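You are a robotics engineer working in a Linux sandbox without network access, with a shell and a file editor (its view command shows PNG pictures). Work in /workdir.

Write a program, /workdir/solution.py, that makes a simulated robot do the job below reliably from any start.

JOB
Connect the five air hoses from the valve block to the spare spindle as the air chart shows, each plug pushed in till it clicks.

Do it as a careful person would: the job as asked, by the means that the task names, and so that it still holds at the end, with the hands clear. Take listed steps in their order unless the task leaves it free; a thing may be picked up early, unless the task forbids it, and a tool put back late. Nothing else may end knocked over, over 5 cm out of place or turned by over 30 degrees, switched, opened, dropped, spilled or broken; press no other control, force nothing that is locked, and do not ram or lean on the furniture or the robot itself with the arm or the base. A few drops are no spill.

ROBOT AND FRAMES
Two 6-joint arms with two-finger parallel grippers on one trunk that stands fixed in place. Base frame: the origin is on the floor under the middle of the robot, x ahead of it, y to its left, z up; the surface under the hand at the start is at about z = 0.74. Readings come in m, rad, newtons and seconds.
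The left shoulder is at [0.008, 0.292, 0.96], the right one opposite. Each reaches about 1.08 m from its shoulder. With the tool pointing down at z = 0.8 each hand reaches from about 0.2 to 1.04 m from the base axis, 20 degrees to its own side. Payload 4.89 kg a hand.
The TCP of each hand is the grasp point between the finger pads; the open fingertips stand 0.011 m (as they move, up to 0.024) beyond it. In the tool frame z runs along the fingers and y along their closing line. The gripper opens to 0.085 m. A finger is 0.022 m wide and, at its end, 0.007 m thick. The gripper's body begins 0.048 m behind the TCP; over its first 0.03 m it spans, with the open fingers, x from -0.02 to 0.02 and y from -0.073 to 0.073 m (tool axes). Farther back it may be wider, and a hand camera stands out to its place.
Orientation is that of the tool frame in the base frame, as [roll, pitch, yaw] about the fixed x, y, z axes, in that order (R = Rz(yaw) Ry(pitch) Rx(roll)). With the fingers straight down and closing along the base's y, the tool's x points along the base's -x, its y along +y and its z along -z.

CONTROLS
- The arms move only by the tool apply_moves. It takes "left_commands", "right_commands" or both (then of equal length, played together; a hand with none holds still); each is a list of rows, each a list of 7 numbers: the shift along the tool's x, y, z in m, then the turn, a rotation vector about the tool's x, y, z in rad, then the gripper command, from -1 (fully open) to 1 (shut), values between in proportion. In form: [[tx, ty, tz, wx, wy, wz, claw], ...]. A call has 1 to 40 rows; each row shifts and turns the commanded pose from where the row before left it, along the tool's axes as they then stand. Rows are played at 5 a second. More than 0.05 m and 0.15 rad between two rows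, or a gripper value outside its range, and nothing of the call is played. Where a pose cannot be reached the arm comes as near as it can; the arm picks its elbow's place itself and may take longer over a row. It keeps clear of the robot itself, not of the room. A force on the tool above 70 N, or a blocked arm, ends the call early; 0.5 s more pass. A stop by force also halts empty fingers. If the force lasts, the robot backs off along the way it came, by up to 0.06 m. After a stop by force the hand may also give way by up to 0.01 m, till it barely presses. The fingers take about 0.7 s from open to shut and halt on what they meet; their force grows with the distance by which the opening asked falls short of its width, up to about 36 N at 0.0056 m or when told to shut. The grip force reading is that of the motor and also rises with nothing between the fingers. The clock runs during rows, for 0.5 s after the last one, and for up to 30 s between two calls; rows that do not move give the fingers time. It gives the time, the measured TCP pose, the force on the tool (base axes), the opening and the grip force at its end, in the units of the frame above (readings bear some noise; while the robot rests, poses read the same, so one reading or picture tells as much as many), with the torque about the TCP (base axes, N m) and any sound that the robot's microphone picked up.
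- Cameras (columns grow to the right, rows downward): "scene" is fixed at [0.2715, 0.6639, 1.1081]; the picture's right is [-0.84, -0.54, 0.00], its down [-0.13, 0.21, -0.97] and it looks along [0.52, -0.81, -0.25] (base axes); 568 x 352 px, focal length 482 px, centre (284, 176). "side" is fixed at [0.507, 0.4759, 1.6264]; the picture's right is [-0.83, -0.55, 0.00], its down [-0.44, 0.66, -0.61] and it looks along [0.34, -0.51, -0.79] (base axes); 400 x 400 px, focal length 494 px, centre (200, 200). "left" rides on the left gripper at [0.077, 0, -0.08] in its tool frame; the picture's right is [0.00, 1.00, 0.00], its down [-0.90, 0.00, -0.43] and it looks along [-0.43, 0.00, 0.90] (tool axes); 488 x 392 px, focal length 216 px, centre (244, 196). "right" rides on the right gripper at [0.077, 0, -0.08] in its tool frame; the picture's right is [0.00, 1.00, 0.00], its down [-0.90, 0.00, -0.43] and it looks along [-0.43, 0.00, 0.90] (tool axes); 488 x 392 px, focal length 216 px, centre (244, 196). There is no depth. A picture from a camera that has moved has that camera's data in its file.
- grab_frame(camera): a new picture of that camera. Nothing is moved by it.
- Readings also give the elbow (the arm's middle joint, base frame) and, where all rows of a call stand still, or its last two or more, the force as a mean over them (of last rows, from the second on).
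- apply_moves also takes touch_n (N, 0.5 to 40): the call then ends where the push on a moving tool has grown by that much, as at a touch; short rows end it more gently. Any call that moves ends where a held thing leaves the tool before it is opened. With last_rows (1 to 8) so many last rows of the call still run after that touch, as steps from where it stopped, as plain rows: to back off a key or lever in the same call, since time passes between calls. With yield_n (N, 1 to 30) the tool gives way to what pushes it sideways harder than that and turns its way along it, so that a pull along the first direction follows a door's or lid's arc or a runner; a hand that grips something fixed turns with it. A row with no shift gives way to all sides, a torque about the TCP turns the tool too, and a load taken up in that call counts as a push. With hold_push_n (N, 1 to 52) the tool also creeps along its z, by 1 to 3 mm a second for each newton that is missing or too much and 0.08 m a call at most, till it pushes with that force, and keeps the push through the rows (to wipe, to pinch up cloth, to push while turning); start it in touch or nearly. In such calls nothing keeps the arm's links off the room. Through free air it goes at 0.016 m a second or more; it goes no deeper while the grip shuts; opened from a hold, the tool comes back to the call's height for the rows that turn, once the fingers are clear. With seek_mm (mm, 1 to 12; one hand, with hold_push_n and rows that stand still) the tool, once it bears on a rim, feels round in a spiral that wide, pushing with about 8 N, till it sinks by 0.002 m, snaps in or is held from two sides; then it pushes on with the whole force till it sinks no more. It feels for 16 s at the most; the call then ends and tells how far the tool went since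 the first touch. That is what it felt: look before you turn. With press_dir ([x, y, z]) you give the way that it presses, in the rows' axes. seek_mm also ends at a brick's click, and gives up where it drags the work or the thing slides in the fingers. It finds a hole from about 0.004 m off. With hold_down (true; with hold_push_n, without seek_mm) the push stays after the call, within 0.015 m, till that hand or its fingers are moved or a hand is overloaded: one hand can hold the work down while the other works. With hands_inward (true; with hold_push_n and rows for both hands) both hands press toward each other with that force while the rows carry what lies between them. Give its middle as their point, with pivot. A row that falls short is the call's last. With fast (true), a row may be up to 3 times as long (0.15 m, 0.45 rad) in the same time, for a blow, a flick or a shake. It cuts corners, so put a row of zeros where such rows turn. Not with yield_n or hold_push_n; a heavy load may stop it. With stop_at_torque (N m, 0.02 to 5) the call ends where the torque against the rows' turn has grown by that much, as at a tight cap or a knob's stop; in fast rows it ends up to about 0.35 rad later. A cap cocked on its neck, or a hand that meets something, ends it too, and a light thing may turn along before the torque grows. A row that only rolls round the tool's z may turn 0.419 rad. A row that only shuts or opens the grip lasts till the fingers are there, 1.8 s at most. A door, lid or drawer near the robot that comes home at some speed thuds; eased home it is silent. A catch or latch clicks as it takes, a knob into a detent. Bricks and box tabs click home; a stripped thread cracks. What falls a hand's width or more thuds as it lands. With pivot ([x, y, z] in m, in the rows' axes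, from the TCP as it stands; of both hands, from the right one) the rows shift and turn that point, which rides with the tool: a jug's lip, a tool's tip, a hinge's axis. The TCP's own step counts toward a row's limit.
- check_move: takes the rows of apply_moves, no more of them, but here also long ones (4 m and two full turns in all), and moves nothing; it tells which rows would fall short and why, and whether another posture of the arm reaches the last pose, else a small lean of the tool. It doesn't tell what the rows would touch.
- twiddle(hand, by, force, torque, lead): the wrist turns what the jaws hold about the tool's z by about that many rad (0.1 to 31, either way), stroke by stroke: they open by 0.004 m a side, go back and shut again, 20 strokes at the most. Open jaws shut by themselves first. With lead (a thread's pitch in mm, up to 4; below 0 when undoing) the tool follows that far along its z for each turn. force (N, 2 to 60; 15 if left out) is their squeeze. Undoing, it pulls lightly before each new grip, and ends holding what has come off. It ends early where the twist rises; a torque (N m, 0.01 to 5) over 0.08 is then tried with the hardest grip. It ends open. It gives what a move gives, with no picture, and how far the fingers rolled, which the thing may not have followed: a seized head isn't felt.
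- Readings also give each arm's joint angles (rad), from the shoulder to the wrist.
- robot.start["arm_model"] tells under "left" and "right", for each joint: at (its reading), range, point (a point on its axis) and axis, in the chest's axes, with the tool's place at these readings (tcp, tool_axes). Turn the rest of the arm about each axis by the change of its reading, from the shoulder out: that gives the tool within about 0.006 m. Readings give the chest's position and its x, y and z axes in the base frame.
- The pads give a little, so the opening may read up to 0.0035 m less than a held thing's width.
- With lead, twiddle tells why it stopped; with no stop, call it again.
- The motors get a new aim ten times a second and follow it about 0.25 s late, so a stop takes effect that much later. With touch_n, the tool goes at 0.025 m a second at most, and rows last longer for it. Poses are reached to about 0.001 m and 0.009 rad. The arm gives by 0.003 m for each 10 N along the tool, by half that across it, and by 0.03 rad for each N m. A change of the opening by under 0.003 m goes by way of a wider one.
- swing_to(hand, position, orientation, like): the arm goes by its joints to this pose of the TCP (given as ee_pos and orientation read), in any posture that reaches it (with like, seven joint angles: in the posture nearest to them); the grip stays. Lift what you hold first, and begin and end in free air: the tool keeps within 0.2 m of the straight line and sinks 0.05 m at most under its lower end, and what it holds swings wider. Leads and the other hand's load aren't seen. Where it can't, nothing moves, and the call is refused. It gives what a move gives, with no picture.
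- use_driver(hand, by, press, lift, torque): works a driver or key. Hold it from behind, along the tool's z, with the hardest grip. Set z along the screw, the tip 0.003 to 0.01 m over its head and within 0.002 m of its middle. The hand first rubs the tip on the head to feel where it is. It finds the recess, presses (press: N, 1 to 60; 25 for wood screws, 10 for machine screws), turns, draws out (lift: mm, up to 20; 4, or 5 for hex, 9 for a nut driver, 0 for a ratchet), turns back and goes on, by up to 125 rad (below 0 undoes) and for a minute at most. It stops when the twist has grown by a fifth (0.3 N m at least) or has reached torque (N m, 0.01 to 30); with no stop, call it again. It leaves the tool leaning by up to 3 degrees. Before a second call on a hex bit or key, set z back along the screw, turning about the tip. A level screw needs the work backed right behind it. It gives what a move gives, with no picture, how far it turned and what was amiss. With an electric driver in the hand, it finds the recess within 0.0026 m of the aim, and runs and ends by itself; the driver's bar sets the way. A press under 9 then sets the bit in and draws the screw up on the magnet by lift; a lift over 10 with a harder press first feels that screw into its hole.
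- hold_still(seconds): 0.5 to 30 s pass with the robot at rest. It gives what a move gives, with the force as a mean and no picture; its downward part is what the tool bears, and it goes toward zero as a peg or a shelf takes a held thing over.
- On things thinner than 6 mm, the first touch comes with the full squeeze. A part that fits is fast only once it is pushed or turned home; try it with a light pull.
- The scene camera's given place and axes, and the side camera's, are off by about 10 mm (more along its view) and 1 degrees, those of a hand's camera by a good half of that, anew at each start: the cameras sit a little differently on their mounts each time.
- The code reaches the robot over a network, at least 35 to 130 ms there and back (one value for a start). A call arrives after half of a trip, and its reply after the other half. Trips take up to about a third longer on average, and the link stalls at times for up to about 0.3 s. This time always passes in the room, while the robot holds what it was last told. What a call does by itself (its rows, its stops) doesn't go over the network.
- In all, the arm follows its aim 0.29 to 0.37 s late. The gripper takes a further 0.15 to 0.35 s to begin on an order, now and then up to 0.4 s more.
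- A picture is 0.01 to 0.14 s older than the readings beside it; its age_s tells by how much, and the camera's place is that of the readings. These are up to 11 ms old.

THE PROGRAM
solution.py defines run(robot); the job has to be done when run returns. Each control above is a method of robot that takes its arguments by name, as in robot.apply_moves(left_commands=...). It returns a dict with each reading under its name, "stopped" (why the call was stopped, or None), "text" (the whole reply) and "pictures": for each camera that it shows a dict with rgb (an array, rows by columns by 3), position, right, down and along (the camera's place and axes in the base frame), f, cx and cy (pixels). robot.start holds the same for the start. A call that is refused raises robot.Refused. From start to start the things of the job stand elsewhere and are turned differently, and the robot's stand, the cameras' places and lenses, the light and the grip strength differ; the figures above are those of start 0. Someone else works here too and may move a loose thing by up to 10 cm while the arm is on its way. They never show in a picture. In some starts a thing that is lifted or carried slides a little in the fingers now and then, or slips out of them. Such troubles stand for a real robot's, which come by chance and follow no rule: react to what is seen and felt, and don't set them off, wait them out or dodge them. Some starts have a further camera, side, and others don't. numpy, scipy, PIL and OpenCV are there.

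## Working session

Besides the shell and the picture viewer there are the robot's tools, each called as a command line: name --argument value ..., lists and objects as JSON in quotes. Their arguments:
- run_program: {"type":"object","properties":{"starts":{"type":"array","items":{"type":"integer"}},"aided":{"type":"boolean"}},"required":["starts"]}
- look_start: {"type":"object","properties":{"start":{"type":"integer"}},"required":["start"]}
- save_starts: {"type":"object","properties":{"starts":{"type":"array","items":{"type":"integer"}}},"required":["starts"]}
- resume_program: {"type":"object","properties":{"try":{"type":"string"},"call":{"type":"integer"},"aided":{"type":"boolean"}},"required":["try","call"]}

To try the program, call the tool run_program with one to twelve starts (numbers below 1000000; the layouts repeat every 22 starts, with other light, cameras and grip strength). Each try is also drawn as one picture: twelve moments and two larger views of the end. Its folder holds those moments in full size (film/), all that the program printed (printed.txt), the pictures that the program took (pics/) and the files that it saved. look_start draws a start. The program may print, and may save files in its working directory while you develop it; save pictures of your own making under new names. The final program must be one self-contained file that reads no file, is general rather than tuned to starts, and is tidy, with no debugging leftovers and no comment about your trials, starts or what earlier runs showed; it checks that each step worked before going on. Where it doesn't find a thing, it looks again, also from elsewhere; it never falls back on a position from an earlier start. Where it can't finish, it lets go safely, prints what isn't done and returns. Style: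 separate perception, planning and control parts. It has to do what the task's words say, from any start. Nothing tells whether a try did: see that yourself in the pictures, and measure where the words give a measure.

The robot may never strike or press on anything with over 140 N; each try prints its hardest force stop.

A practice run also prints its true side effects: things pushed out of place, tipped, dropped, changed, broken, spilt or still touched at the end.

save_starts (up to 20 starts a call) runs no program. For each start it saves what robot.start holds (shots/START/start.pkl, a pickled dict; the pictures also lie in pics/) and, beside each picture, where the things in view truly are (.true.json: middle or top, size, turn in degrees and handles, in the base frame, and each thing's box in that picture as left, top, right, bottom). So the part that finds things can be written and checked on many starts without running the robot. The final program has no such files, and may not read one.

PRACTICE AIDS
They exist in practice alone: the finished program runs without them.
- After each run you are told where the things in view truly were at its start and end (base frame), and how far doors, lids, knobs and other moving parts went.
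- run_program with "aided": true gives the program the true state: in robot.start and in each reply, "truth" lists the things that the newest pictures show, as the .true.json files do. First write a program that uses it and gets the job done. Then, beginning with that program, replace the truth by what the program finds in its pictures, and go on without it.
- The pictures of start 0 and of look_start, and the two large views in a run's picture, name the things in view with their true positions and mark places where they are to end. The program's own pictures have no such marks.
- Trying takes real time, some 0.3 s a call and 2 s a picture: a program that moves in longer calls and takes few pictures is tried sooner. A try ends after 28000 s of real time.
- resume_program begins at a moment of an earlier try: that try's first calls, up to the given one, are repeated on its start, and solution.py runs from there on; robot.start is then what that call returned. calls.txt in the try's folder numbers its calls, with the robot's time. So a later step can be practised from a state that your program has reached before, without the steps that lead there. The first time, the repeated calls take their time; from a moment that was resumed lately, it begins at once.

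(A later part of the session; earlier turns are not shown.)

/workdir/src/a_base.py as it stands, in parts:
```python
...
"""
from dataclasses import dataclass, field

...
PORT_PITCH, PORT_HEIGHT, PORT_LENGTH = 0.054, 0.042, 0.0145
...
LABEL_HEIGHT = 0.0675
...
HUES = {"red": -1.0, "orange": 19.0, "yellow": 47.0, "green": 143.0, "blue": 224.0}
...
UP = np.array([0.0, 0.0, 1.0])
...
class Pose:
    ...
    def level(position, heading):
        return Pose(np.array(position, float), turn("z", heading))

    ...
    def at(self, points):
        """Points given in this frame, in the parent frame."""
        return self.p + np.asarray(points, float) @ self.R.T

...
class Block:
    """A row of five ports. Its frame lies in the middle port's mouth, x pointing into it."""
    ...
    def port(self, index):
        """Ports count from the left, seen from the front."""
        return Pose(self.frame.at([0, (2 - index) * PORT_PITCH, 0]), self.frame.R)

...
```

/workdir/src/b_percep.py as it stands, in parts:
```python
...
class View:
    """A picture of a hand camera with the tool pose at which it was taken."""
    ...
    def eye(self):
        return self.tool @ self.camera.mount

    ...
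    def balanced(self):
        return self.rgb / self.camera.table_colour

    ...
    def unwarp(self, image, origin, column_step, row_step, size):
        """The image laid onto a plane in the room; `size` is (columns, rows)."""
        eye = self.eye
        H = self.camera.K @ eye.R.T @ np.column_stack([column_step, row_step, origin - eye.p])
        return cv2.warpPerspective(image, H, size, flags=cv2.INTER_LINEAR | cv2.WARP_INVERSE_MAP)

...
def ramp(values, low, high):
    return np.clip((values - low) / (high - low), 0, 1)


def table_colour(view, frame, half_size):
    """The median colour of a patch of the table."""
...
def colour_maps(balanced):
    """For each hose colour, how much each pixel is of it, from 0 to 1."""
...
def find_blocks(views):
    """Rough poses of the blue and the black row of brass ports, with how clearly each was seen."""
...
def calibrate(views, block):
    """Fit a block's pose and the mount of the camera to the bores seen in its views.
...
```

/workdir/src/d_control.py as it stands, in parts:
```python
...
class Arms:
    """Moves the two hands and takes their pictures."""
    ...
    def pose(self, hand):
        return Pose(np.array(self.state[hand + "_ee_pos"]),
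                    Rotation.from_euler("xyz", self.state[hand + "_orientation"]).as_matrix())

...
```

View /workdir/v/a.png

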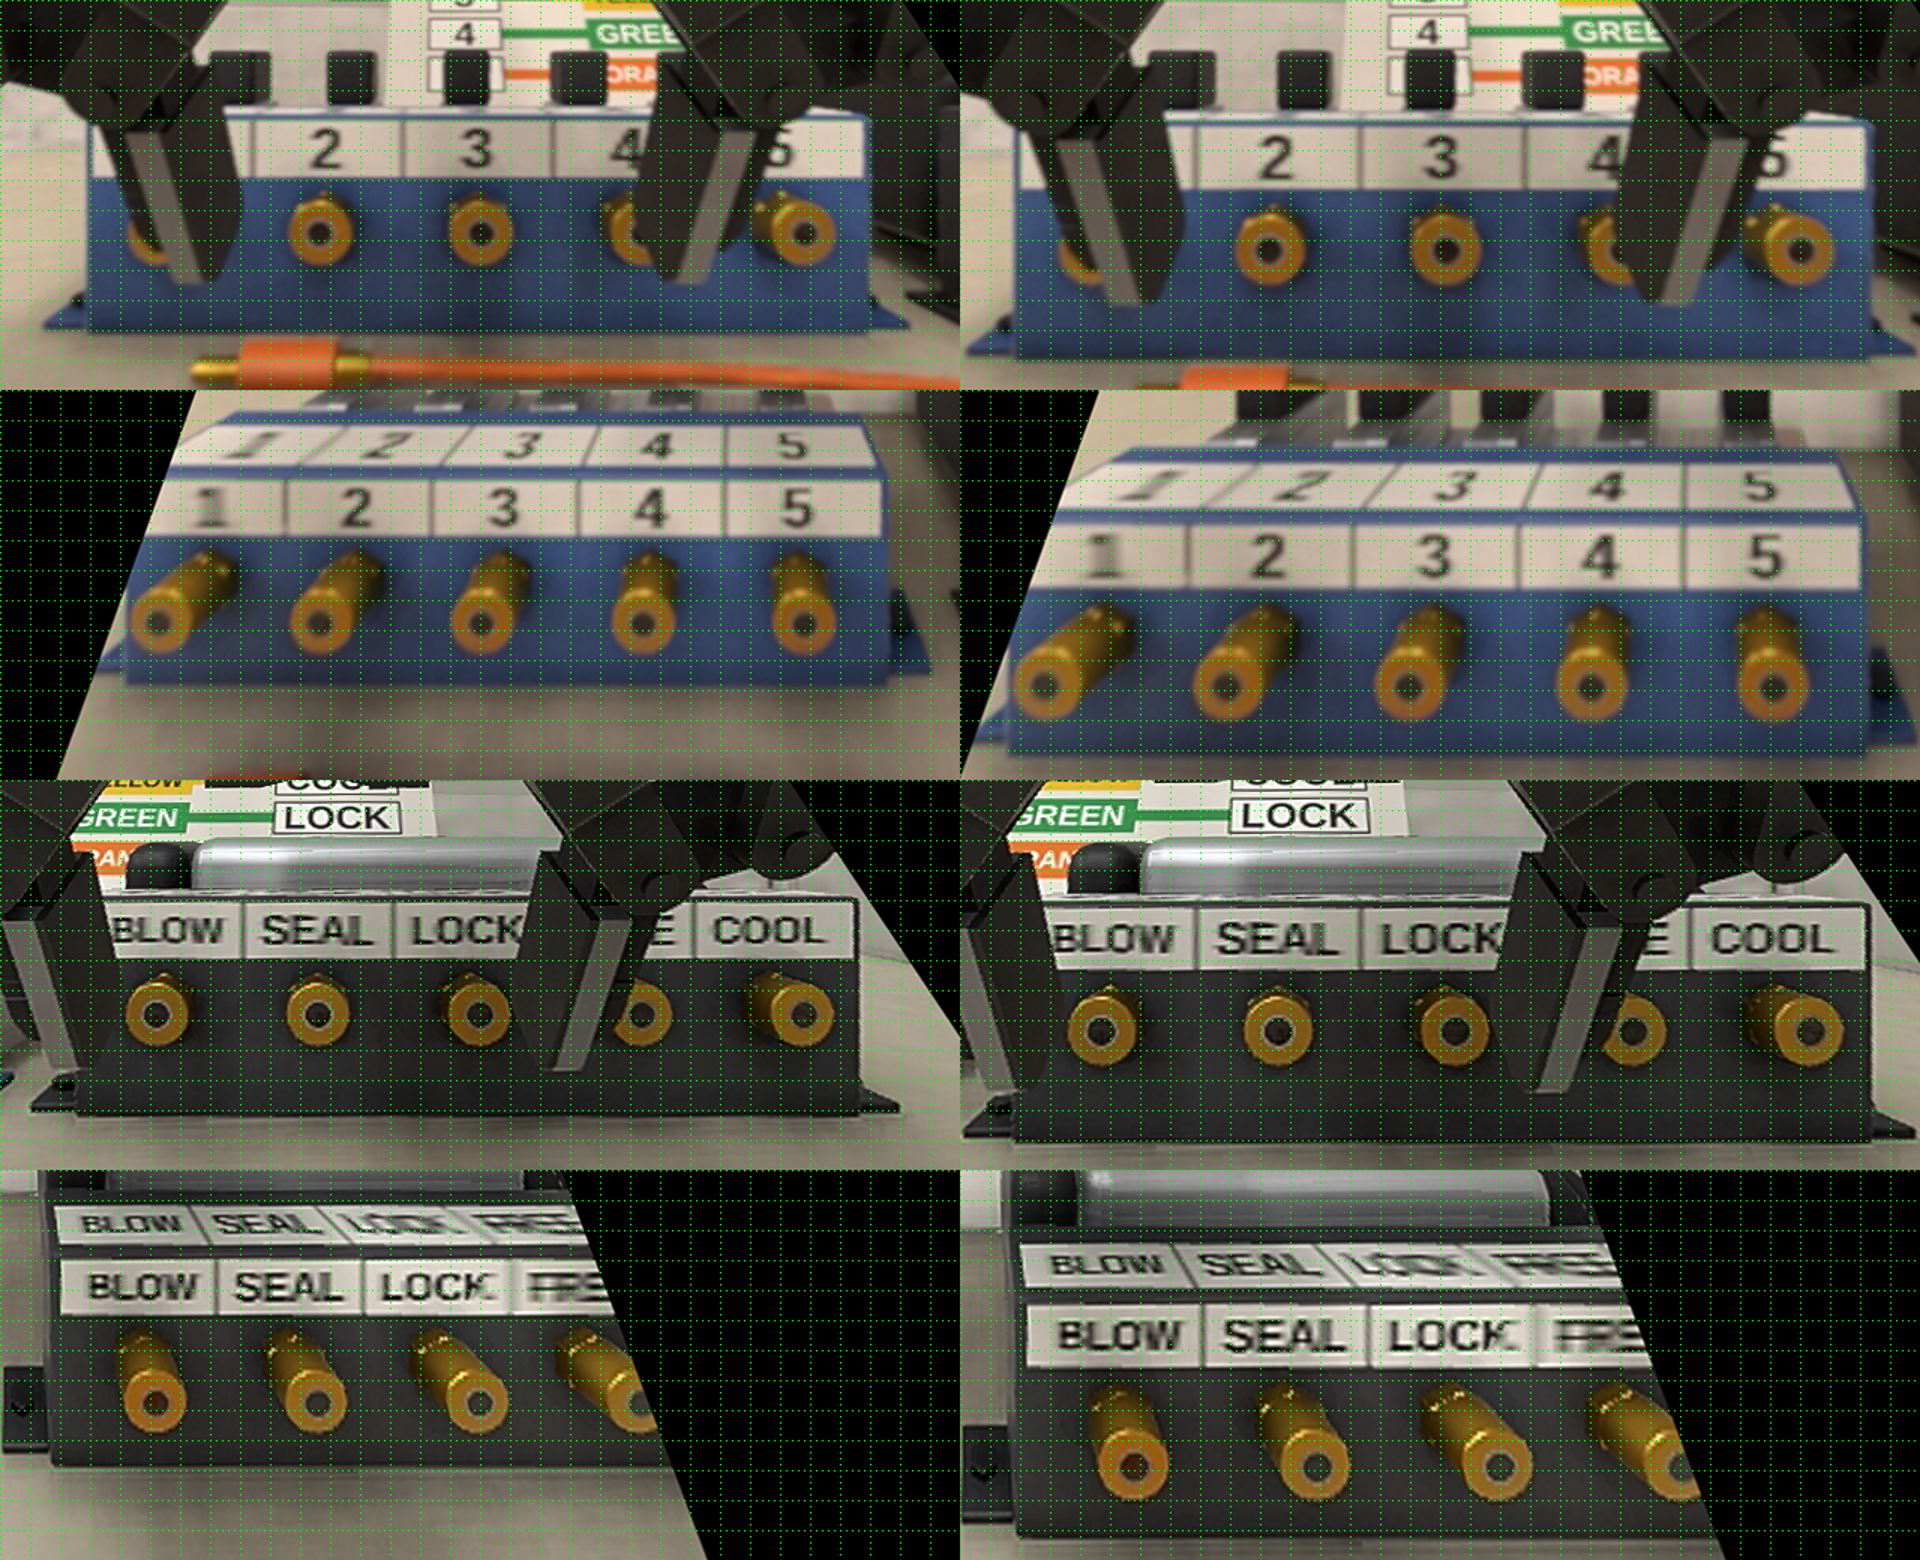

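```bash
cd /workdir && cat > tools/ld.py <<'EOF'
import sys; sys.path.insert(0,'/workdir')
import pickle,time,numpy as np,cv2
from PIL import Image
import importlib.util
def build(parts):
    import types
    m=types.ModuleType('sol'); sys.modules['sol']=m
    src=''.join(open('/workdir/src/'+p).read() for p in parts)
    open('/tmp/sol_dev.py','w').write(src)
    exec(compile(src,'/tmp/sol_dev.py','exec'),m.__dict__)
    return m
def views_of(S,path):
    L=pickle.load(open(path+'/log.pkl','rb'))
    class R: start=L['start']
    a=S.Arms(R); V={}; T={}
    for i,(n,k,rep) in enumerate(L['calls'],1):
        if n=='grab_frame':
            h=k['camera']; V[i]=S.View(rep['pictures'][h]['rgb'],a.pose(h),a.cameras[h]); V[i].hand=h; T[i]=rep.get('truth')
        elif 'left_ee_pos' in rep: a.state=rep
    return a,V,T,L
def save(ims,cols,out='/workdir/v/a.png',scale=1.0):
    ims=[Image.fromarray(np.clip(i,0,255).astype(np.uint8)).convert('RGB') for i in ims]
    ims=[i.resize((int(i.width*scale),int(i.height*scale)),Image.LANCZOS) for i in ims]
    w=max(i.width for i in ims);h=max(i.height for i in ims)
    rows=(len(ims)+cols-1)//cols
    M=Image.new('RGB',(w*cols,h*rows))
    for k,i in enumerate(ims): M.paste(i,((k%cols)*w,(k//cols)*h))
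    M.save(out)
EOF
cat > tools/c1.py <<'EOF'
from ld import *
S=build(['a_base.py','b_percep.py','d_control.py'])
ims=[]
for s in (0,1,2,4,5,6,7,8,9,10,11):
    a,V,T,L=views_of(S,f'runs/008_start{s}')
    ims.append(V[20].rgb[::-1,::-1])
save(ims,4,scale=0.95)
EOF
python3 tools/c1.py
```

```text
(no output)
```

View /workdir/v/a.png

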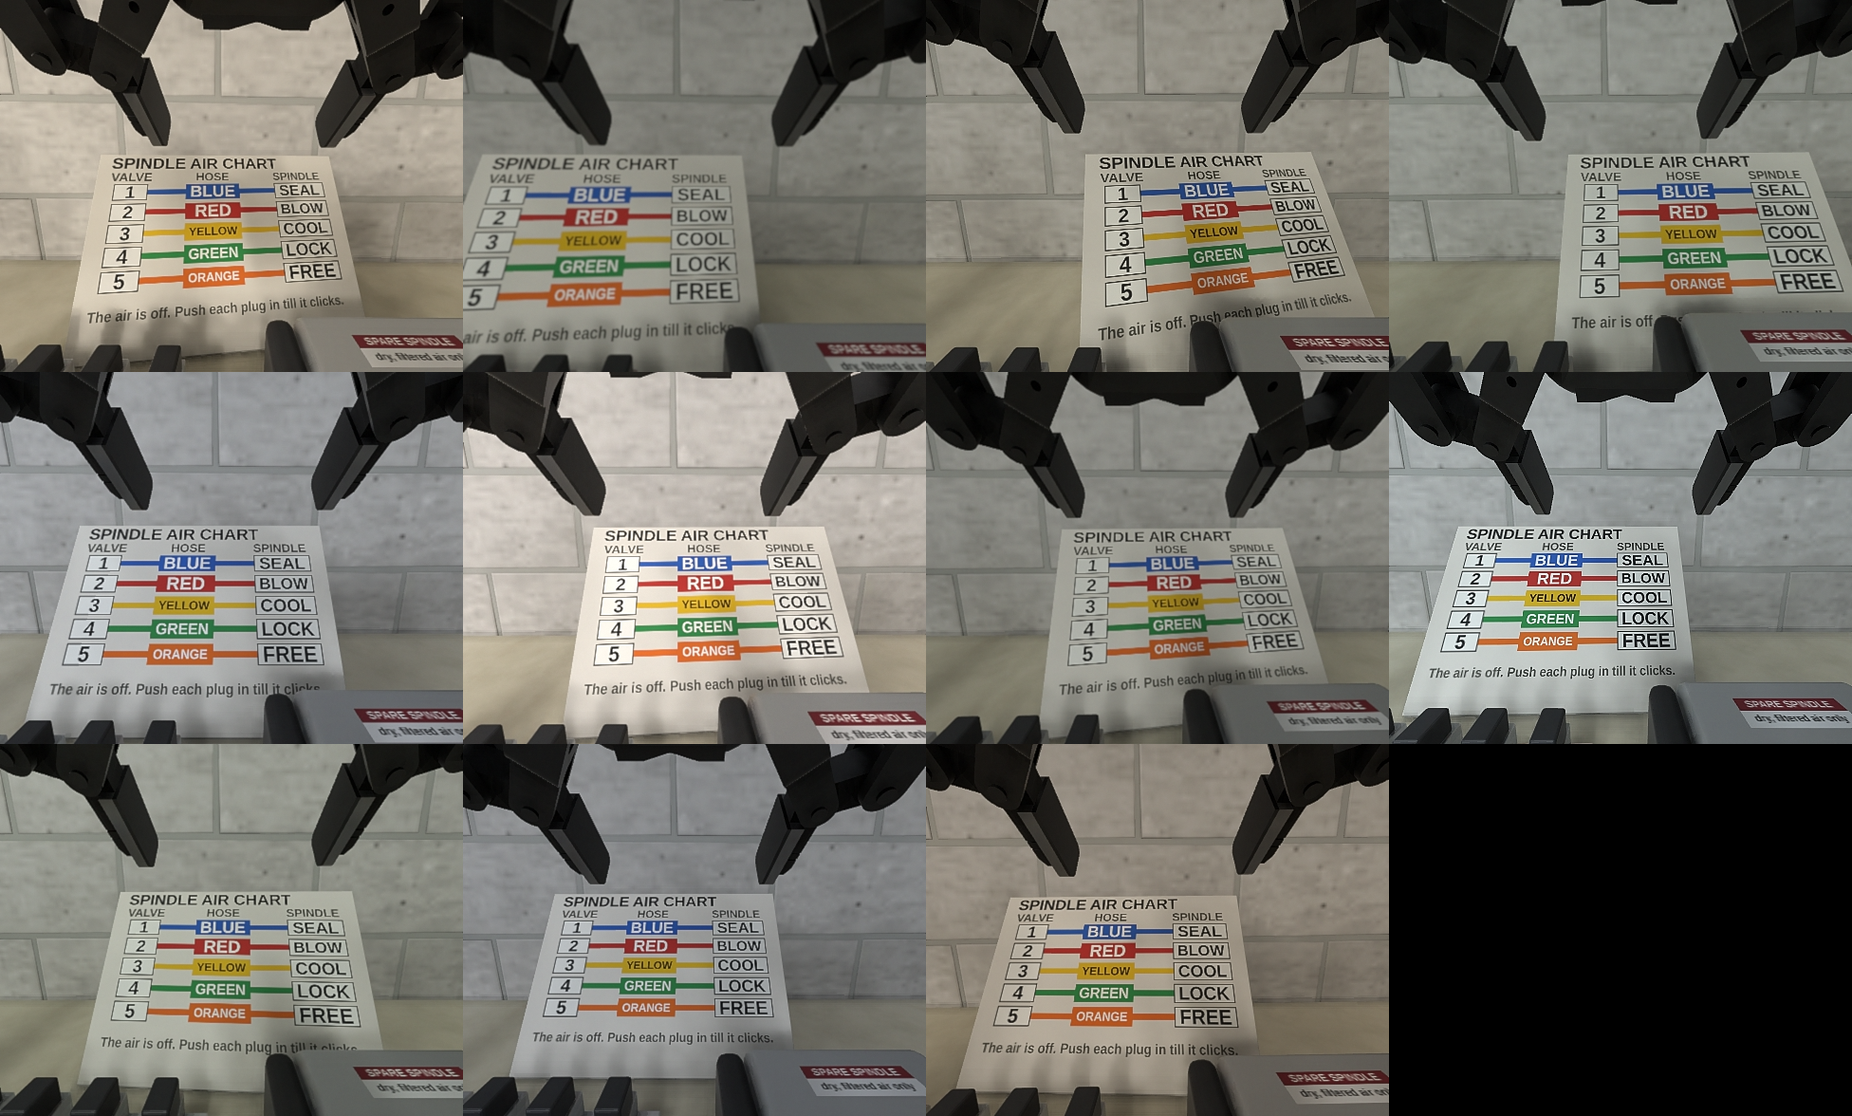

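```bash
cd /workdir && cat > src/b2_chart.py <<'EOF'
# ======================================================================================
# Perception: the chart
# ======================================================================================

def colour_bars(colour_map):
    """The end pixels of the longest level bars in a colour map."""
    mask = cv2.morphologyEx((colour_map > 0.3).astype(np.uint8), cv2.MORPH_CLOSE, np.ones((1, 5), np.uint8))
    labels, count = ndimage.label(mask, np.ones((3, 3)))
    bars = []
    for box, label in zip(ndimage.find_objects(labels), range(1, count + 1)):
        rows, columns = np.nonzero(labels[box] == label)
        if columns.max() > max(40, 2 * rows.max()):
            ends = [(end, rows[np.abs(columns - end) <= 3].mean()) for end in (0, columns.max())]
            bars.append(np.array(ends) + [box[1].start, box[0].start])
    return sorted(bars, key=lambda ends: ends[0, 0] - ends[1, 0])[:3]


def find_chart(upright):
    """The colours of the chart's lines, and the map from (bar lengths, lines) to the picture's pixels."""
    maps = colour_maps(upright)
    grid = np.array([(end, line) for line in range(5) for end in (0, 1)], float)
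    best = (3.0, None, None)
    for bars in product(*(colour_bars(maps[colour]) for colour in HUES)):
        order = np.argsort([ends[:, 1].mean() for ends in bars])
        pixels = np.concatenate([bars[i] for i in order])
        H, _ = cv2.findHomography(grid, pixels)
        if H is not None:
            error = np.abs(cv2.perspectiveTransform(grid[None], H)[0] - pixels).max()
            if error < best[0]:
                best = (error, [list(HUES)[i] for i in order], H)
    return best[1:]


def lettering(cell):
    """The dark print in a cell, without its frame, brought to a standard place and size."""
    paper = np.percentile(cell, 85)
    ink = ramp(1 - cell / max(paper, 1e-6), 0.15, 1.0).astype(np.float32)
    labels, _ = ndimage.label(ink > 0.4 * ink.max())
    rim = np.setdiff1d(np.r_[labels[0], labels[-1], labels[:, 0], labels[:, -1]], 0)
    ink *= ndimage.binary_dilation((labels > 0) & ~np.isin(labels, rim), iterations=2)
    if ink.sum() < 1:
        return np.zeros((40, 96), np.float32)
    moments = cv2.moments(ink)
    spread = np.sqrt(np.array([moments["mu20"], moments["mu02"]]) / moments["m00"])
    scale = np.array([max(spread), spread[1]]) / [20 if spread[0] > spread[1] else 8, 8]
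    centre = np.array([moments["m10"], moments["m01"]]) / moments["m00"]
    ink = cv2.warpAffine(ink, np.column_stack([np.diag(scale), centre - scale * [48, 20]]), (96, 40),
                         flags=cv2.INTER_LINEAR | cv2.WARP_INVERSE_MAP)
    ink = cv2.GaussianBlur(ink, (0, 0), 1.2) - cv2.GaussianBlur(ink, (0, 0), 5)
    return ink / np.linalg.norm(ink)


def port_labels(view, block):
    """The lettering above each of a block's ports."""
    step, size = 0.0004, (120, 48)
    grey = view.rgb.mean(axis=2)
    corner = [PORT_LENGTH, size[0] / 2 * step, LABEL_HEIGHT - PORT_HEIGHT + size[1] / 2 * step]
    return [lettering(view.unwarp(grey, block.port(i).at(corner), -step * block.frame.R[:, 1], -step * UP, size))
            for i in range(5)]


def chart_labels(grey, H, start, width):
    """The lettering in one column of the chart."""
    size = (int(400 * width), 48)
    cell = np.array([[width / size[0], 0, start], [0, 0.72 / size[1], -0.36], [0, 0, 1]])
    return [lettering(cv2.warpPerspective(grey, H @ np.array([[1, 0, 0], [0, 1, line], [0, 0, 1]]) @ cell, size,
                                          flags=cv2.INTER_CUBIC | cv2.WARP_INVERSE_MAP)) for line in range(5)]


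def pair_labels(wanted, offered):
    """For each wanted lettering the index of the same one among those offered; None if it isn't clear."""
    likeness = np.array([[cv2.matchTemplate(np.pad(a, 2), b, cv2.TM_CCORR).max() for b in offered] for a in wanted])
    totals = sorted((likeness[range(5), order].sum(), order) for order in permutations(range(5)))
    (second, _), (first, order) = totals[-2:]
    DBG.append((wanted, offered, likeness[range(5), order].round(2), round(first - second, 2)))  # DEBUG
    return order if first - second > 0.2 and likeness[range(5), order].min() > 0.4 else None


def read_chart(view, labels):
    """For each block, the index of the port of each colour; None if the chart can't be read."""
    upright = np.ascontiguousarray(view.balanced[::-1, ::-1])
    colours, H = find_chart(upright)
    if H is None:
        return None
    grey = upright.mean(axis=2).astype(np.float32)
    orders = {"valve": pair_labels(chart_labels(grey, H, -0.26, 0.24), labels["valve"]),
              "spindle": pair_labels(chart_labels(grey, H, 1.0, 0.42), labels["spindle"])}
    if None in orders.values():
        return None
    return {name: dict(zip(colours, order)) for name, order in orders.items()}


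EOF
sed -i 's/^from dataclasses import dataclass, field/from dataclasses import dataclass, field\nfrom itertools import permutations, product/' src/a_base.py
cat > tools/prep.py <<'EOF'
# caches calibrations for the survey logs
from ld import *
S=build(['a_base.py','b_percep.py','d_control.py'])
out={}
for s in (0,1,2,4,5,6,7,8,9,10,11):
    a,V,T,L=views_of(S,f'runs/008_start{s}')
    for v in (V[2],V[3]): v.camera.table_colour=S.table_colour(v,S.Pose.level([0.76,v.eye.p[1],S.TABLE_Z],0),(0.1,0.2))
    f=S.find_blocks([V[2],V[3]])
    b,ok=S.calibrate([V[i] for i in (5,8,11,14,17)],f['valve'][1]); c,ok2=S.calibrate([V[i] for i in (6,9,12,15,18)],f['spindle'][1])
    out[s]=dict(valve=(b.frame.p,b.frame.R),spindle=(c.frame.p,c.frame.R),err={h:a.cameras[h].error for h in a.cameras},tc={h:a.cameras[h].table_colour for h in a.cameras})
pickle.dump(out,open('tools/prep.pkl','wb'))
EOF
python3 tools/prep.py | cut -c1-30
cat >> tools/ld.py <<'EOF'
def survey(S,s):
    P=pickle.load(open('/workdir/tools/prep.pkl','rb'))[s]
    a,V,T,L=views_of(S,f'/workdir/runs/008_start{s}')
    for h in a.cameras: a.cameras[h].error=P['err'][h]; a.cameras[h].table_colour=P['tc'][h]
    B={k:S.Block(S.Pose(*P[k])) for k in ('valve','spindle')}
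    return a,V,T,B
SV=(0,1,2,4,5,6,7,8,9,10,11)
EOF
cat > tools/c2.py <<'EOF'
from ld import *
S=build(['a_base.py','b_percep.py','b2_chart.py','d_control.py'])
ims=[]
for s in SV:
    a,V,T,B=survey(S,s); S.DBG=[]
    lab={'valve':S.port_labels(V[5],B['valve']),'spindle':S.port_labels(V[6],B['spindle'])}
    t=time.time(); r=S.read_chart(V[20],lab)
    print(s,r, [d[2:] for d in S.DBG], round(time.time()-t,2))
    if S.DBG: ims.append(np.vstack([np.hstack(list(S.DBG[0][k])+list(S.DBG[1][k])) for k in (0,1)])*2500+100)
save(ims,1)
EOF
python3 tools/c2.py
```

```text
calib 14 14 0.077 [ 3.100e-03 
  8.762e-01 -1.500e-02  7.820e
calib 21 21 0.15 [ 0.0068  0.0
 -0.0046] [0.62 0.53 0.22 2.5 
calib 14 14 0.082 [-4.000e-04 
  8.758e-01  3.470e-02  7.822e
calib 22 22 0.14 [-0.0015  0.0
 -0.0051] [0.5  0.43 0.2  2.06
calib 21 21 0.155 [-0.0019 -0.
 -0.0021] [0.53 0.48 0.17 2.39
calib 23 23 0.144 [ 1.100e-03 
  8.759e-01 -2.554e-01  7.815e
calib 18 18 0.183 [ 3.000e-04 
  8.755e-01  1.350e-01  7.823e
calib 24 24 0.155 [-2.000e-04 
  8.758e-01 -2.049e-01  7.816e
calib 22 22 0.132 [-2.600e-03 
  8.760e-01  8.500e-02  7.819e
calib 25 25 0.116 [ 7.000e-04 
  8.754e-01 -2.550e-01  7.823e
calib 22 22 0.127 [ 1.600e-03 
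  8.760e-01  1.850e-01  7.815e
calib 24 23 0.153 [-4.600e-03 
  8.753e-01 -1.548e-01  7.820e
calib 21 21 0.113 [ 1.100e-03 
  8.762e-01  8.490e-02  7.818e
calib 23 23 0.198 [ 1.200e-03 
  8.757e-01 -2.549e-01  7.815e
calib 20 20 0.066 [-0.0027 -0.
  0.0016] [0.55 0.52 0.2  2.43
calib 25 25 0.122 [ 2.200e-03 
  8.756e-01 -2.550e-01  7.821e
calib 20 20 0.093 [ 4.000e-04 
  8.758e-01  8.500e-02  7.820e
calib 24 24 0.151 [ 0.0027 -0.
 -0.0035] [0.46 0.32 0.15 1.53
calib 21 21 0.142 [ 1.900e-03 
  8.758e-01  8.520e-02  7.821e
calib 23 23 0.197 [-0.0074 -0.
  0.0015] [0.54 0.41 0.21 1.94
calib 20 20 0.09 [ 1.000e-04 -
  8.758e-01  1.351e-01  7.816e
calib 23 23 0.17 [ 9.000e-04 -
  8.755e-01 -2.052e-01  7.820e
0 {'valve': {'blue': 0, 'red': 1, 'yellow': 2, 'green': 3, 'orange': 4}, 'spindle': {'blue': 1, 'red': 0, 'yellow': 4, 'green': 2, 'orange': 3}} [(array([0.94, 0.92, 0.94, 0.88, 0.95], dtype=float32), np.float32(0.45)), (array([0.88, 0.88, 0.92, 0.67, 0.86], dtype=float32), np.float32(0.66))] 0.17
1 None [] 0.06
2 {'valve': {'blue': 0, 'red': 1, 'yellow': 2, 'green': 3, 'orange': 4}, 'spindle': {'blue': 1, 'red': 0, 'yellow': 4, 'green': 2, 'orange': 3}} [(array([0.94, 0.92, 0.92, 0.88, 0.96], dtype=float32), np.float32(0.44)), (array([0.92, 0.88, 0.95, 0.95, 0.88], dtype=float32), np.float32(0.85))] 0.13
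4 {'valve': {'blue': 0, 'red': 1, 'yellow': 2, 'green': 3, 'orange': 4}, 'spindle': {'blue': 1, 'red': 0, 'yellow': 4, 'green': 2, 'orange': 3}} [(array([0.94, 0.96, 0.93, 0.86, 0.9 ], dtype=float32), np.float32(0.42)), (array([0.92, 0.55, 0.92, 0.94, 0.88], dtype=float32), np.float32(0.74))] 0.1
5 None [(array([0.35, 0.93, 0.35, 0.21, 0.97], dtype=float32), np.float32(0.08)), (array([0.89, 0.87, 0.92, 0.94, 0.88], dtype=float32), np.float32(0.89))] 0.09
6 None [(array([0.56, 0.47, 0.43, 0.88, 0.53], dtype=float32), np.float32(0.11)), (array([0.9 , 0.85, 0.91, 0.91, 0.82], dtype=float32), np.float32(0.73))] 0.11
7 None [] 0.06
8 {'valve': {'blue': 0, 'red': 1, 'yellow': 2, 'green': 3, 'orange': 4}, 'spindle': {'blue': 1, 'red': 0, 'yellow': 4, 'green': 2, 'orange': 3}} [(array([0.97, 0.96, 0.95, 0.89, 0.89], dtype=float32), np.float32(0.42)), (array([0.86, 0.87, 0.91, 0.9 , 0.91], dtype=float32), np.float32(0.81))] 0.11
9 None [(array([0.58, 0.49, 0.43, 0.24, 0.52], dtype=float32), np.float32(0.05)), (array([0.9 , 0.86, 0.91, 0.93, 0.86], dtype=float32), np.float32(0.91))] 0.09
10 None [(array([0.45, 0.49, 0.43, 0.5 , 0.96], dtype=float32), np.float32(0.11)), (array([0.89, 0.86, 0.93, 0.83, 0.9 ], dtype=float32), np.float32(0.91))] 0.1
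11 {'valve': {'blue': 0, 'red': 1, 'yellow': 2, 'green': 3, 'orange': 4}, 'spindle': {'blue': 1, 'red': 0, 'yellow': 4, 'green': 2, 'orange': 3}} [(array([0.93, 0.93, 0.93, 0.87, 0.94], dtype=float32), np.float32(0.42)), (array([0.91, 0.89, 0.94, 0.94, 0.91], dtype=float32), np.float32(0.87))] 0.1
```

View /workdir/v/a.png

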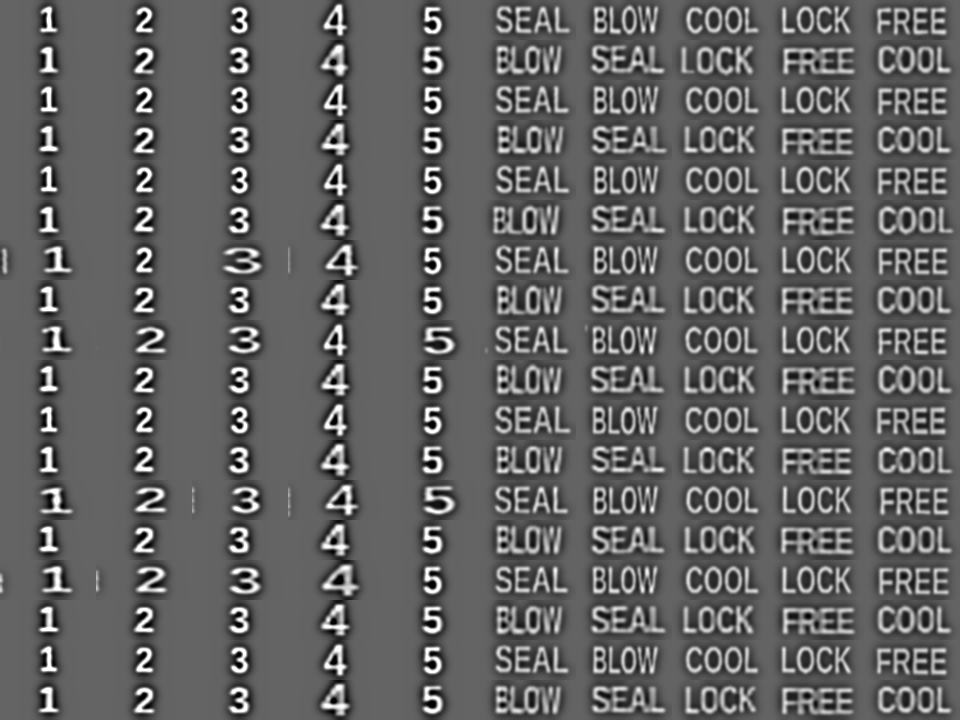

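```bash
cd /workdir && cat > tools/c3.py <<'EOF'
from ld import *
S=build(['a_base.py','b_percep.py','b2_chart.py','d_control.py'])
ims=[]
COL=dict(red=(255,0,0),orange=(255,128,0),yellow=(255,255,0),green=(0,255,0),blue=(0,80,255))
for s in (1,7,5):
    a,V,T,B=survey(S,s)
    up=np.ascontiguousarray(V[20].balanced[::-1,::-1]); m=S.colour_maps(up)
    ims.append(sum(m[c][...,None]*np.array(COL[c]) for c in m))
    print(s,{c:[b.round(0).tolist() for b in S.colour_bars(m[c])] for c in m})
    c,H=S.find_chart(up)
    if H is not None: ims.append(cv2.warpPerspective(up*130,H@np.array([[1/250,0,-0.4],[0,1/50,-1],[0,0,1]]),(488,392),flags=cv2.INTER_CUBIC|cv2.WARP_INVERSE_MAP))
save(ims,2,scale=1.5)
EOF
python3 tools/c3.py
```

```text
1 {'red': [[[374.0, 364.0], [487.0, 374.0]], [[140.0, 229.0], [219.0, 228.0]], [[60.0, 229.0], [137.0, 237.0]]], 'orange': [[[36.0, 313.0], [217.0, 307.0]]], 'yellow': [[[52.0, 255.0], [218.0, 252.0]]], 'green': [[[44.0, 282.0], [218.0, 278.0]]], 'blue': [[[66.0, 205.0], [160.0, 204.0]], [[163.0, 206.0], [219.0, 204.0]]]}
7 {'red': [[[193.0, 224.0], [325.0, 219.0]], [[361.0, 350.0], [474.0, 355.0]]], 'orange': [[[190.0, 295.0], [338.0, 286.0]]], 'yellow': [[[192.0, 246.0], [330.0, 240.0]]], 'green': [[[191.0, 270.0], [334.0, 262.0]]], 'blue': [[[245.0, 198.0], [322.0, 200.0]], [[193.0, 203.0], [244.0, 202.0]]]}
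5 {'red': [[[123.0, 223.0], [268.0, 223.0]], [[375.0, 358.0], [487.0, 362.0]]], 'orange': [[[108.0, 297.0], [271.0, 297.0]]], 'yellow': [[[118.0, 245.0], [269.0, 246.0]]], 'green': [[[113.0, 270.0], [270.0, 270.0]]], 'blue': [[[127.0, 201.0], [267.0, 201.0]]]}
```

View /workdir/v/a.png

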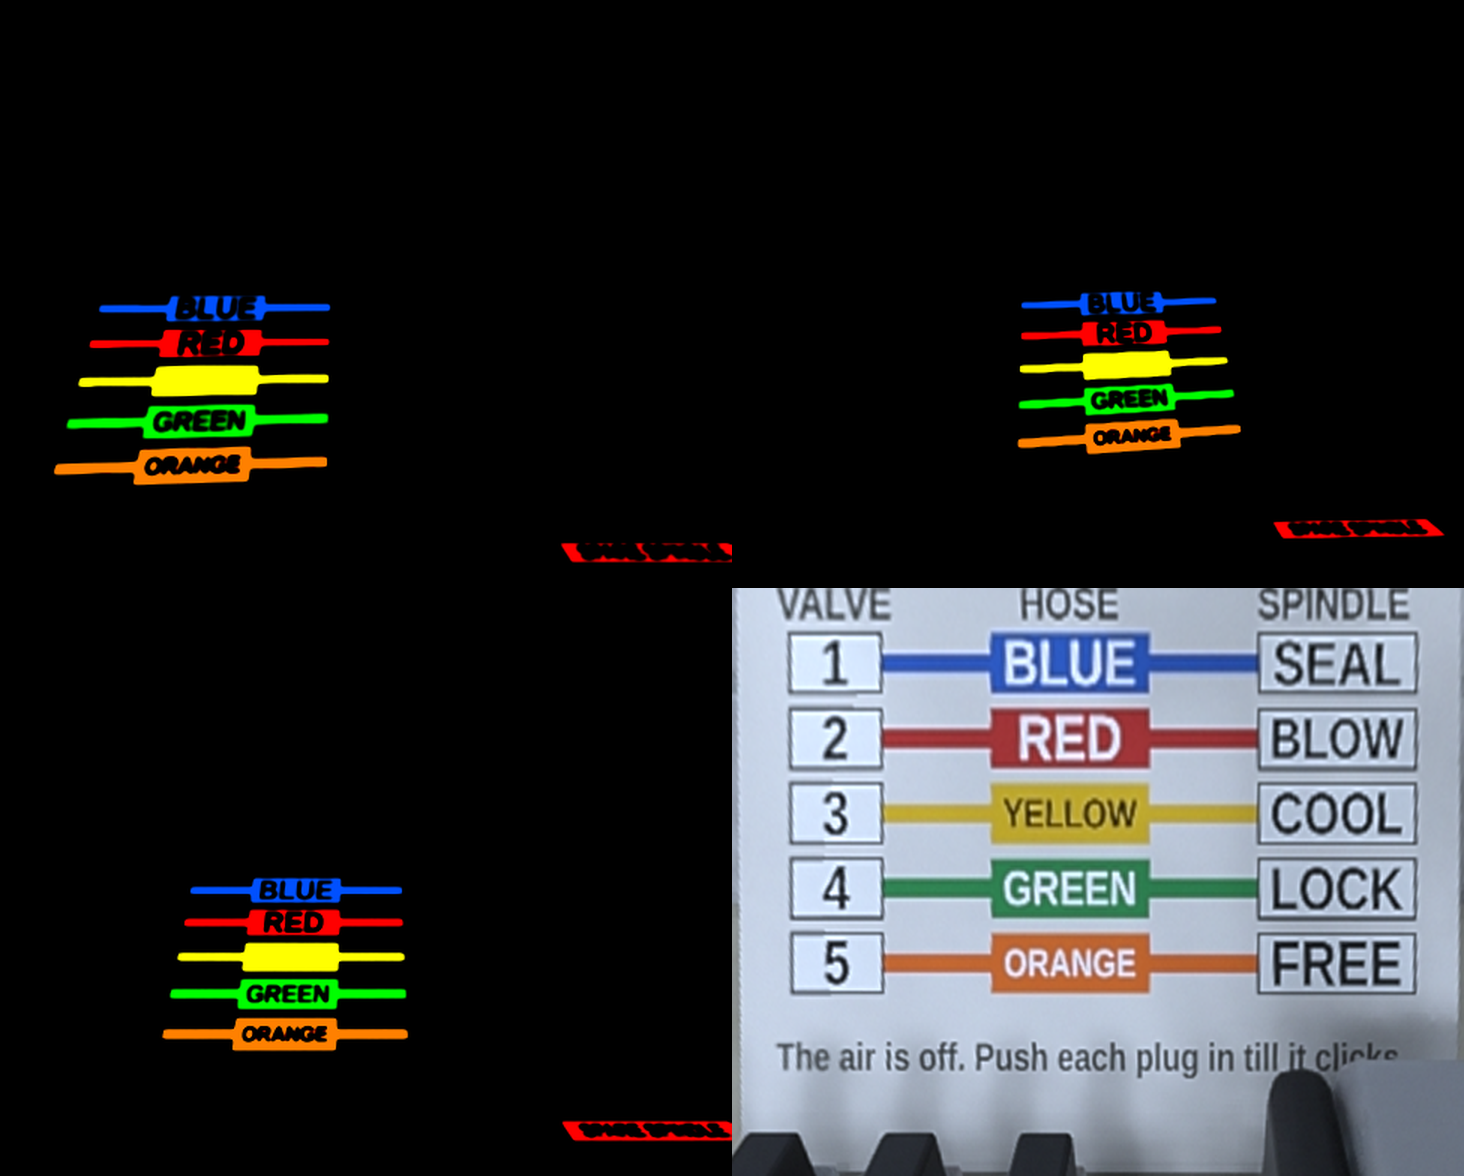

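```bash
cd /workdir && python3 - <<'EOF'
s=open('src/b2_chart.py').read()
s=s.replace("np.ones((1, 5), np.uint8)","np.ones((3, 31), np.uint8)")
i=s.index('def lettering'); 
s=s[:i]+'''def port_labels(view, block):
    """The lettering above each of a block's ports."""
    step, size = 0.0004, (120, 42)
    grey = view.rgb.mean(axis=2)
    corner = [PORT_LENGTH, size[0] / 2 * step, LABEL_HEIGHT - PORT_HEIGHT + size[1] / 2 * step]
    labels = []
    for index in range(5):
        cell = view.unwarp(grey, block.port(index).at(corner), -step * block.frame.R[:, 1], -step * UP, size)
        printed = np.nonzero(cell[2:-2].min(axis=0) <= (np.median(cell) + cell[2:-2].min()) / 2)[0]
        labels.append(cell[:, max(printed.min() - 6, 0):printed.max() + 7])
    return labels


def chart_cells(grey, H, middle):
    """The five cells of one column of the chart, with some of their surroundings."""
    cell = np.array([[1 / 290, 0, middle - 90 / 290], [0, 1 / 56, -32 / 56], [0, 0, 1]])
    return [cv2.warpPerspective(grey, H @ np.array([[1, 0, 0], [0, 1, line], [0, 0, 1]]) @ cell, (180, 64),
                                flags=cv2.INTER_CUBIC | cv2.WARP_INVERSE_MAP) for line in range(5)]


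def pair_labels(cells, labels):
    """For each cell the index of the label with the same lettering; None if that isn't clear."""
    def likeness(cell, label):
        return max(cv2.matchTemplate(cell, cv2.resize(label, None, fx=wide, fy=high), cv2.TM_CCOEFF_NORMED).max()
                   for wide in np.arange(0.8, 1.26, 0.04) for high in np.arange(0.8, 1.26, 0.15))

    table = np.array([[likeness(cell, label) for label in labels] for cell in cells])
    (second, _), (first, order) = sorted((table[range(5), order].sum(), order) for order in permutations(range(5)))[-2:]
    DBG.append((cells, labels, table[range(5), order].round(2), round(float(first - second), 2)))  # DEBUG
    return order if first - second > 0.1 and table[range(5), order].min() > 0.6 else None


def read_chart(view, labels):
    """For each block, the index of the port of each colour; None if the chart can't be read."""
    upright = np.ascontiguousarray(view.balanced[::-1, ::-1], np.float32)
    colours, H = find_chart(upright)
    if H is None:
        return None
    orders = {name: pair_labels(chart_cells(upright.mean(axis=2), H, middle), labels[name])
              for name, middle in (("valve", -0.125), ("spindle", 1.21))}
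    if None in orders.values():
        return None
    return {name: dict(zip(colours, order)) for name, order in orders.items()}


'''
open('src/b2_chart.py','w').write(s)
EOF
cat > tools/c2.py <<'EOF'
from ld import *
S=build(['a_base.py','b_percep.py','b2_chart.py','d_control.py'])
ims=[]
for s in SV:
    a,V,T,B=survey(S,s); S.DBG=[]
    lab={'valve':S.port_labels(V[5],B['valve']),'spindle':S.port_labels(V[6],B['spindle'])}
    t=time.time(); r=S.read_chart(V[20],lab)
    print(s,r and [list(x.values()) for x in r.values()], [(d[2].tolist(),d[3]) for d in S.DBG].__repr__().replace('0000000','')[:0], [(round(float(d[2].min()),2),d[3]) for d in S.DBG], round(time.time()-t,2))
    if S.DBG and s<3: ims+= [np.hstack(list(S.DBG[0][0])+list(S.DBG[1][0]))*130,np.hstack(list(S.DBG[0][1])+list(S.DBG[1][1]))]
save(ims,1)
EOF
python3 tools/c2.py
```

```text
0 [[0, 1, 2, 3, 4], [1, 0, 4, 2, 3]]  [(0.83, 0.39), (0.66, 0.36)] 2.15
1 None  [(0.88, 0.36), (0.59, 0.23)] 2.21
2 [[0, 1, 2, 3, 4], [1, 0, 4, 2, 3]]  [(0.79, 0.41), (0.66, 0.41)] 2.21
4 [[0, 1, 2, 3, 4], [1, 0, 4, 2, 3]]  [(0.83, 0.36), (0.63, 0.38)] 2.03
5 [[0, 1, 2, 3, 4], [1, 0, 4, 2, 3]]  [(0.81, 0.4), (0.62, 0.38)] 2.14
6 [[0, 1, 2, 3, 4], [1, 0, 4, 2, 3]]  [(0.81, 0.37), (0.66, 0.39)] 2.07
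7 [[0, 1, 2, 3, 4], [1, 0, 4, 2, 3]]  [(0.83, 0.4), (0.67, 0.34)] 2.11
8 None  [(0.83, 0.4), (0.57, 0.31)] 2.09
9 [[0, 1, 2, 3, 4], [1, 0, 4, 2, 3]]  [(0.82, 0.4), (0.62, 0.38)] 2.2
10 [[0, 1, 2, 3, 4], [1, 0, 4, 2, 3]]  [(0.84, 0.31), (0.62, 0.39)] 2.08
11 [[0, 1, 2, 3, 4], [1, 0, 4, 2, 3]]  [(0.84, 0.42), (0.63, 0.39)] 2.12
```

View /workdir/v/a.png

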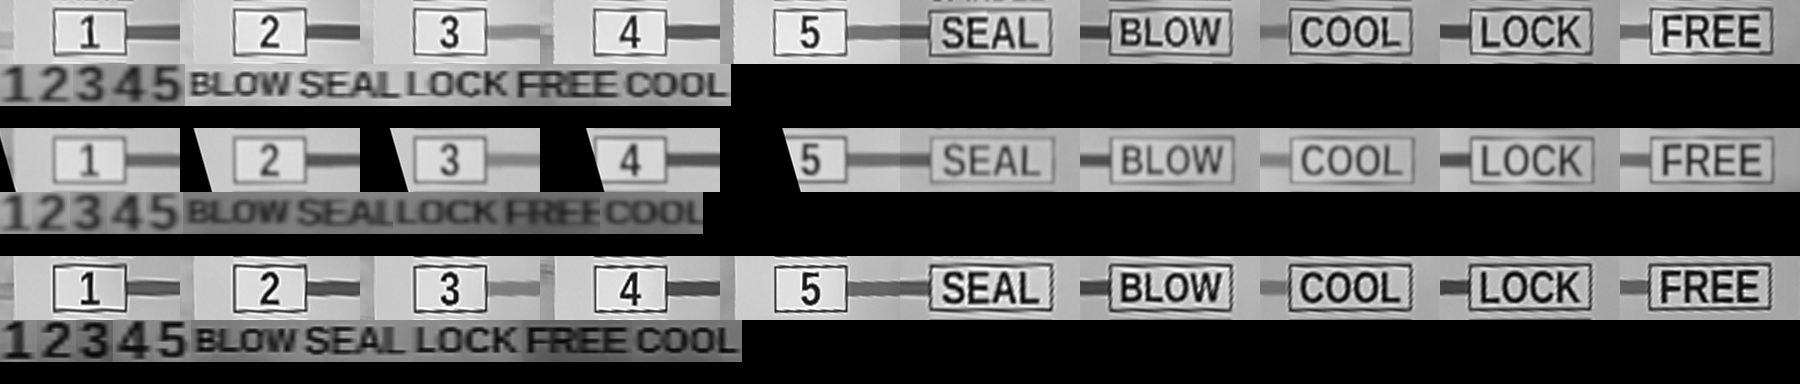

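```bash
cd /workdir && python3 - <<'EOF'
s=open('src/b2_chart.py').read()
s=s.replace('''        printed = np.nonzero(cell[2:-2].min(axis=0) <= (np.median(cell) + cell[2:-2].min()) / 2)[0]
        labels.append(cell[:, max(printed.min() - 6, 0):printed.max() + 7])
''','''        rows, columns = np.nonzero(cell <= (np.percentile(cell, 75) + cell.min()) / 2)
        labels.append(cell[max(rows.min() - 3, 0):rows.max() + 4, max(columns.min() - 4, 0):columns.max() + 5])
''')
s=s.replace('''        return max(cv2.matchTemplate(cell, cv2.resize(label, None, fx=wide, fy=high), cv2.TM_CCOEFF_NORMED).max()
                   for wide in np.arange(0.8, 1.26, 0.04) for high in np.arange(0.8, 1.26, 0.15))
''','''        return max(cv2.matchTemplate(cv2.pyrDown(cell), cv2.resize(label, None, fx=wide, fy=high),
                                     cv2.TM_CCOEFF_NORMED).max()
                   for wide in np.arange(0.4, 0.61, 0.02) for high in (0.44, 0.51, 0.58, 0.65))
''').replace("min() > 0.6 else","min() > 0.5 else")
open('src/b2_chart.py','w').write(s)
EOF
python3 tools/c2.py
cat > tools/c4.py <<'EOF'
from ld import *
S=build(['a_base.py','b_percep.py','b2_chart.py','d_control.py'])
ims=[]
for s in (0,1,4,11):
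    a,V,T,B=survey(S,s)
    for i in (24,23):
        ims.append(V[i].rgb[::-1,::-1])
save(ims,4)
for t in T[24]: print(t)
EOF
python3 tools/c4.py | cut -c1-400
```

```text
0 [[0, 1, 2, 3, 4], [1, 0, 4, 2, 3]]  [(0.85, 0.37), (0.75, 0.41)] 0.89
{'name': 'green air hose', 'centre': [0.703, 0.083, 0.745], 'corners': [[0.744, 0.389, 0.748], [0.653, -0.222, 0.748], [0.653, -0.222, 0.748], [0.744, 0.389, 0.748]], 'top_z': 0.749}
{'name': 'green hose plug', 'centre': [0.747, 0.413, 0.748], 'size': [0.016, 0.016, 0.053], 'yaw': 172.0, 'tilt': 90, 'foot_top_z': [0.739, 0.757]}
{'name': 'green hose plug', 'centre': [0.649, -0.246, 0.748], 'size': [0.016, 0.016, 0.053], 'yaw': -8.0, 'tilt': 90, 'foot_top_z': [0.739, 0.757]}
{'name': 'blue air hose', 'centre': [0.648, 0.085, 0.744], 'corners': [[0.626, 0.38, 0.748], [0.626, 0.38, 0.748], [0.708, -0.204, 0.748], [0.708, -0.204, 0.748]], 'top_z': 0.748}
{'name': 'blue hose plug', 'centre': [0.623, 0.405, 0.748], 'size': [0.016, 0.016, 0.053], 'yaw': -176.0, 'tilt': 90, 'foot_top_z': [0.739, 0.757]}
{'name': 'blue hose plug', 'centre': [0.716, -0.227, 0.748], 'size': [0.016, 0.016, 0.053], 'yaw': 19.0, 'tilt': 90, 'foot_top_z': [0.739, 0.757]}
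{'name': 'orange air hose', 'centre': [0.733, -0.006, 0.745], 'corners': [[0.719, 0.303, 0.749], [0.719, 0.303, 0.749], [0.741, -0.315, 0.748], [0.741, -0.315, 0.748]], 'top_z': 0.75}
{'name': 'orange hose plug', 'centre': [0.717, 0.327, 0.748], 'size': [0.016, 0.016, 0.053], 'yaw': -8.0, 'tilt': 88, 'foot_top_z': [0.738, 0.759]}
{'name': 'orange hose plug', 'centre': [0.741, -0.339, 0.748], 'size': [0.016, 0.016, 0.053], 'yaw': -179.0, 'tilt': 90, 'foot_top_z': [0.739, 0.757]}
{'name': 'red air hose', 'centre': [0.84, -0.116, 0.744], 'corners': [[0.833, 0.181, 0.748], [0.833, 0.181, 0.748], [0.843, -0.413, 0.748], [0.843, -0.413, 0.748]], 'top_z': 0.748}
{'name': 'red hose plug', 'centre': [0.831, 0.206, 0.748], 'size': [0.016, 0.016, 0.053], 'yaw': -176.0, 'tilt': 90, 'foot_top_z': [0.739, 0.757]}
{'name': 'red hose plug', 'centre': [0.843, -0.437, 0.748], 'size': [0.016, 0.016, 0.053], 'yaw': 1.0, 'tilt': 90, 'foot_top_z': [0.739, 0.757]}
{'name': 'yellow air hose', 'centre': [0.854, 0.05, 0.744], 'corners': [[0.847, 0.359, 0.748], [0.847, 0.359, 0.748], [0.857, -0.259, 0.748], [0.857, -0.259, 0.748]], 'top_z': 0.748}
{'name': 'yellow hose plug', 'centre': [0.847, 0.384, 0.748], 'size': [0.016, 0.016, 0.053], 'yaw': 2.0, 'tilt': 90, 'foot_top_z': [0.739, 0.757]}
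{'name': 'yellow hose plug', 'centre': [0.858, -0.283, 0.748], 'size': [0.016, 0.016, 0.053], 'yaw': -180.0, 'tilt': 90, 'foot_top_z': [0.739, 0.757]}Traceback (most recent call last):
  File "/workdir/tools/c2.py", line 9, in <module>
    if S.DBG and s<3: ims+= [np.hstack(list(S.DBG[0][0])+list(S.DBG[1][0]))*130,np.hstack(list(S.DBG[0][1])+list(S.DBG[1][1]))]
                                                                                ~~~~~~~~~^^^^^^^^^^^^^^^^^^^^^^^^^^^^^^^^^^^^^
    return _nx.concatenate(arrs, 1, dtype=dtype, casting=casting)
           ~~~~~~~~~~~~~~~^^^^^^^^^^^^^^^^^^^^^^^^^^^^^^^^^^^^^^^
ValueError: all the input array dimensions except for the concatenation axis must match exactly, but along dimension 0, the array at index 0 has size 41 and the array at index 1 has size 40
```

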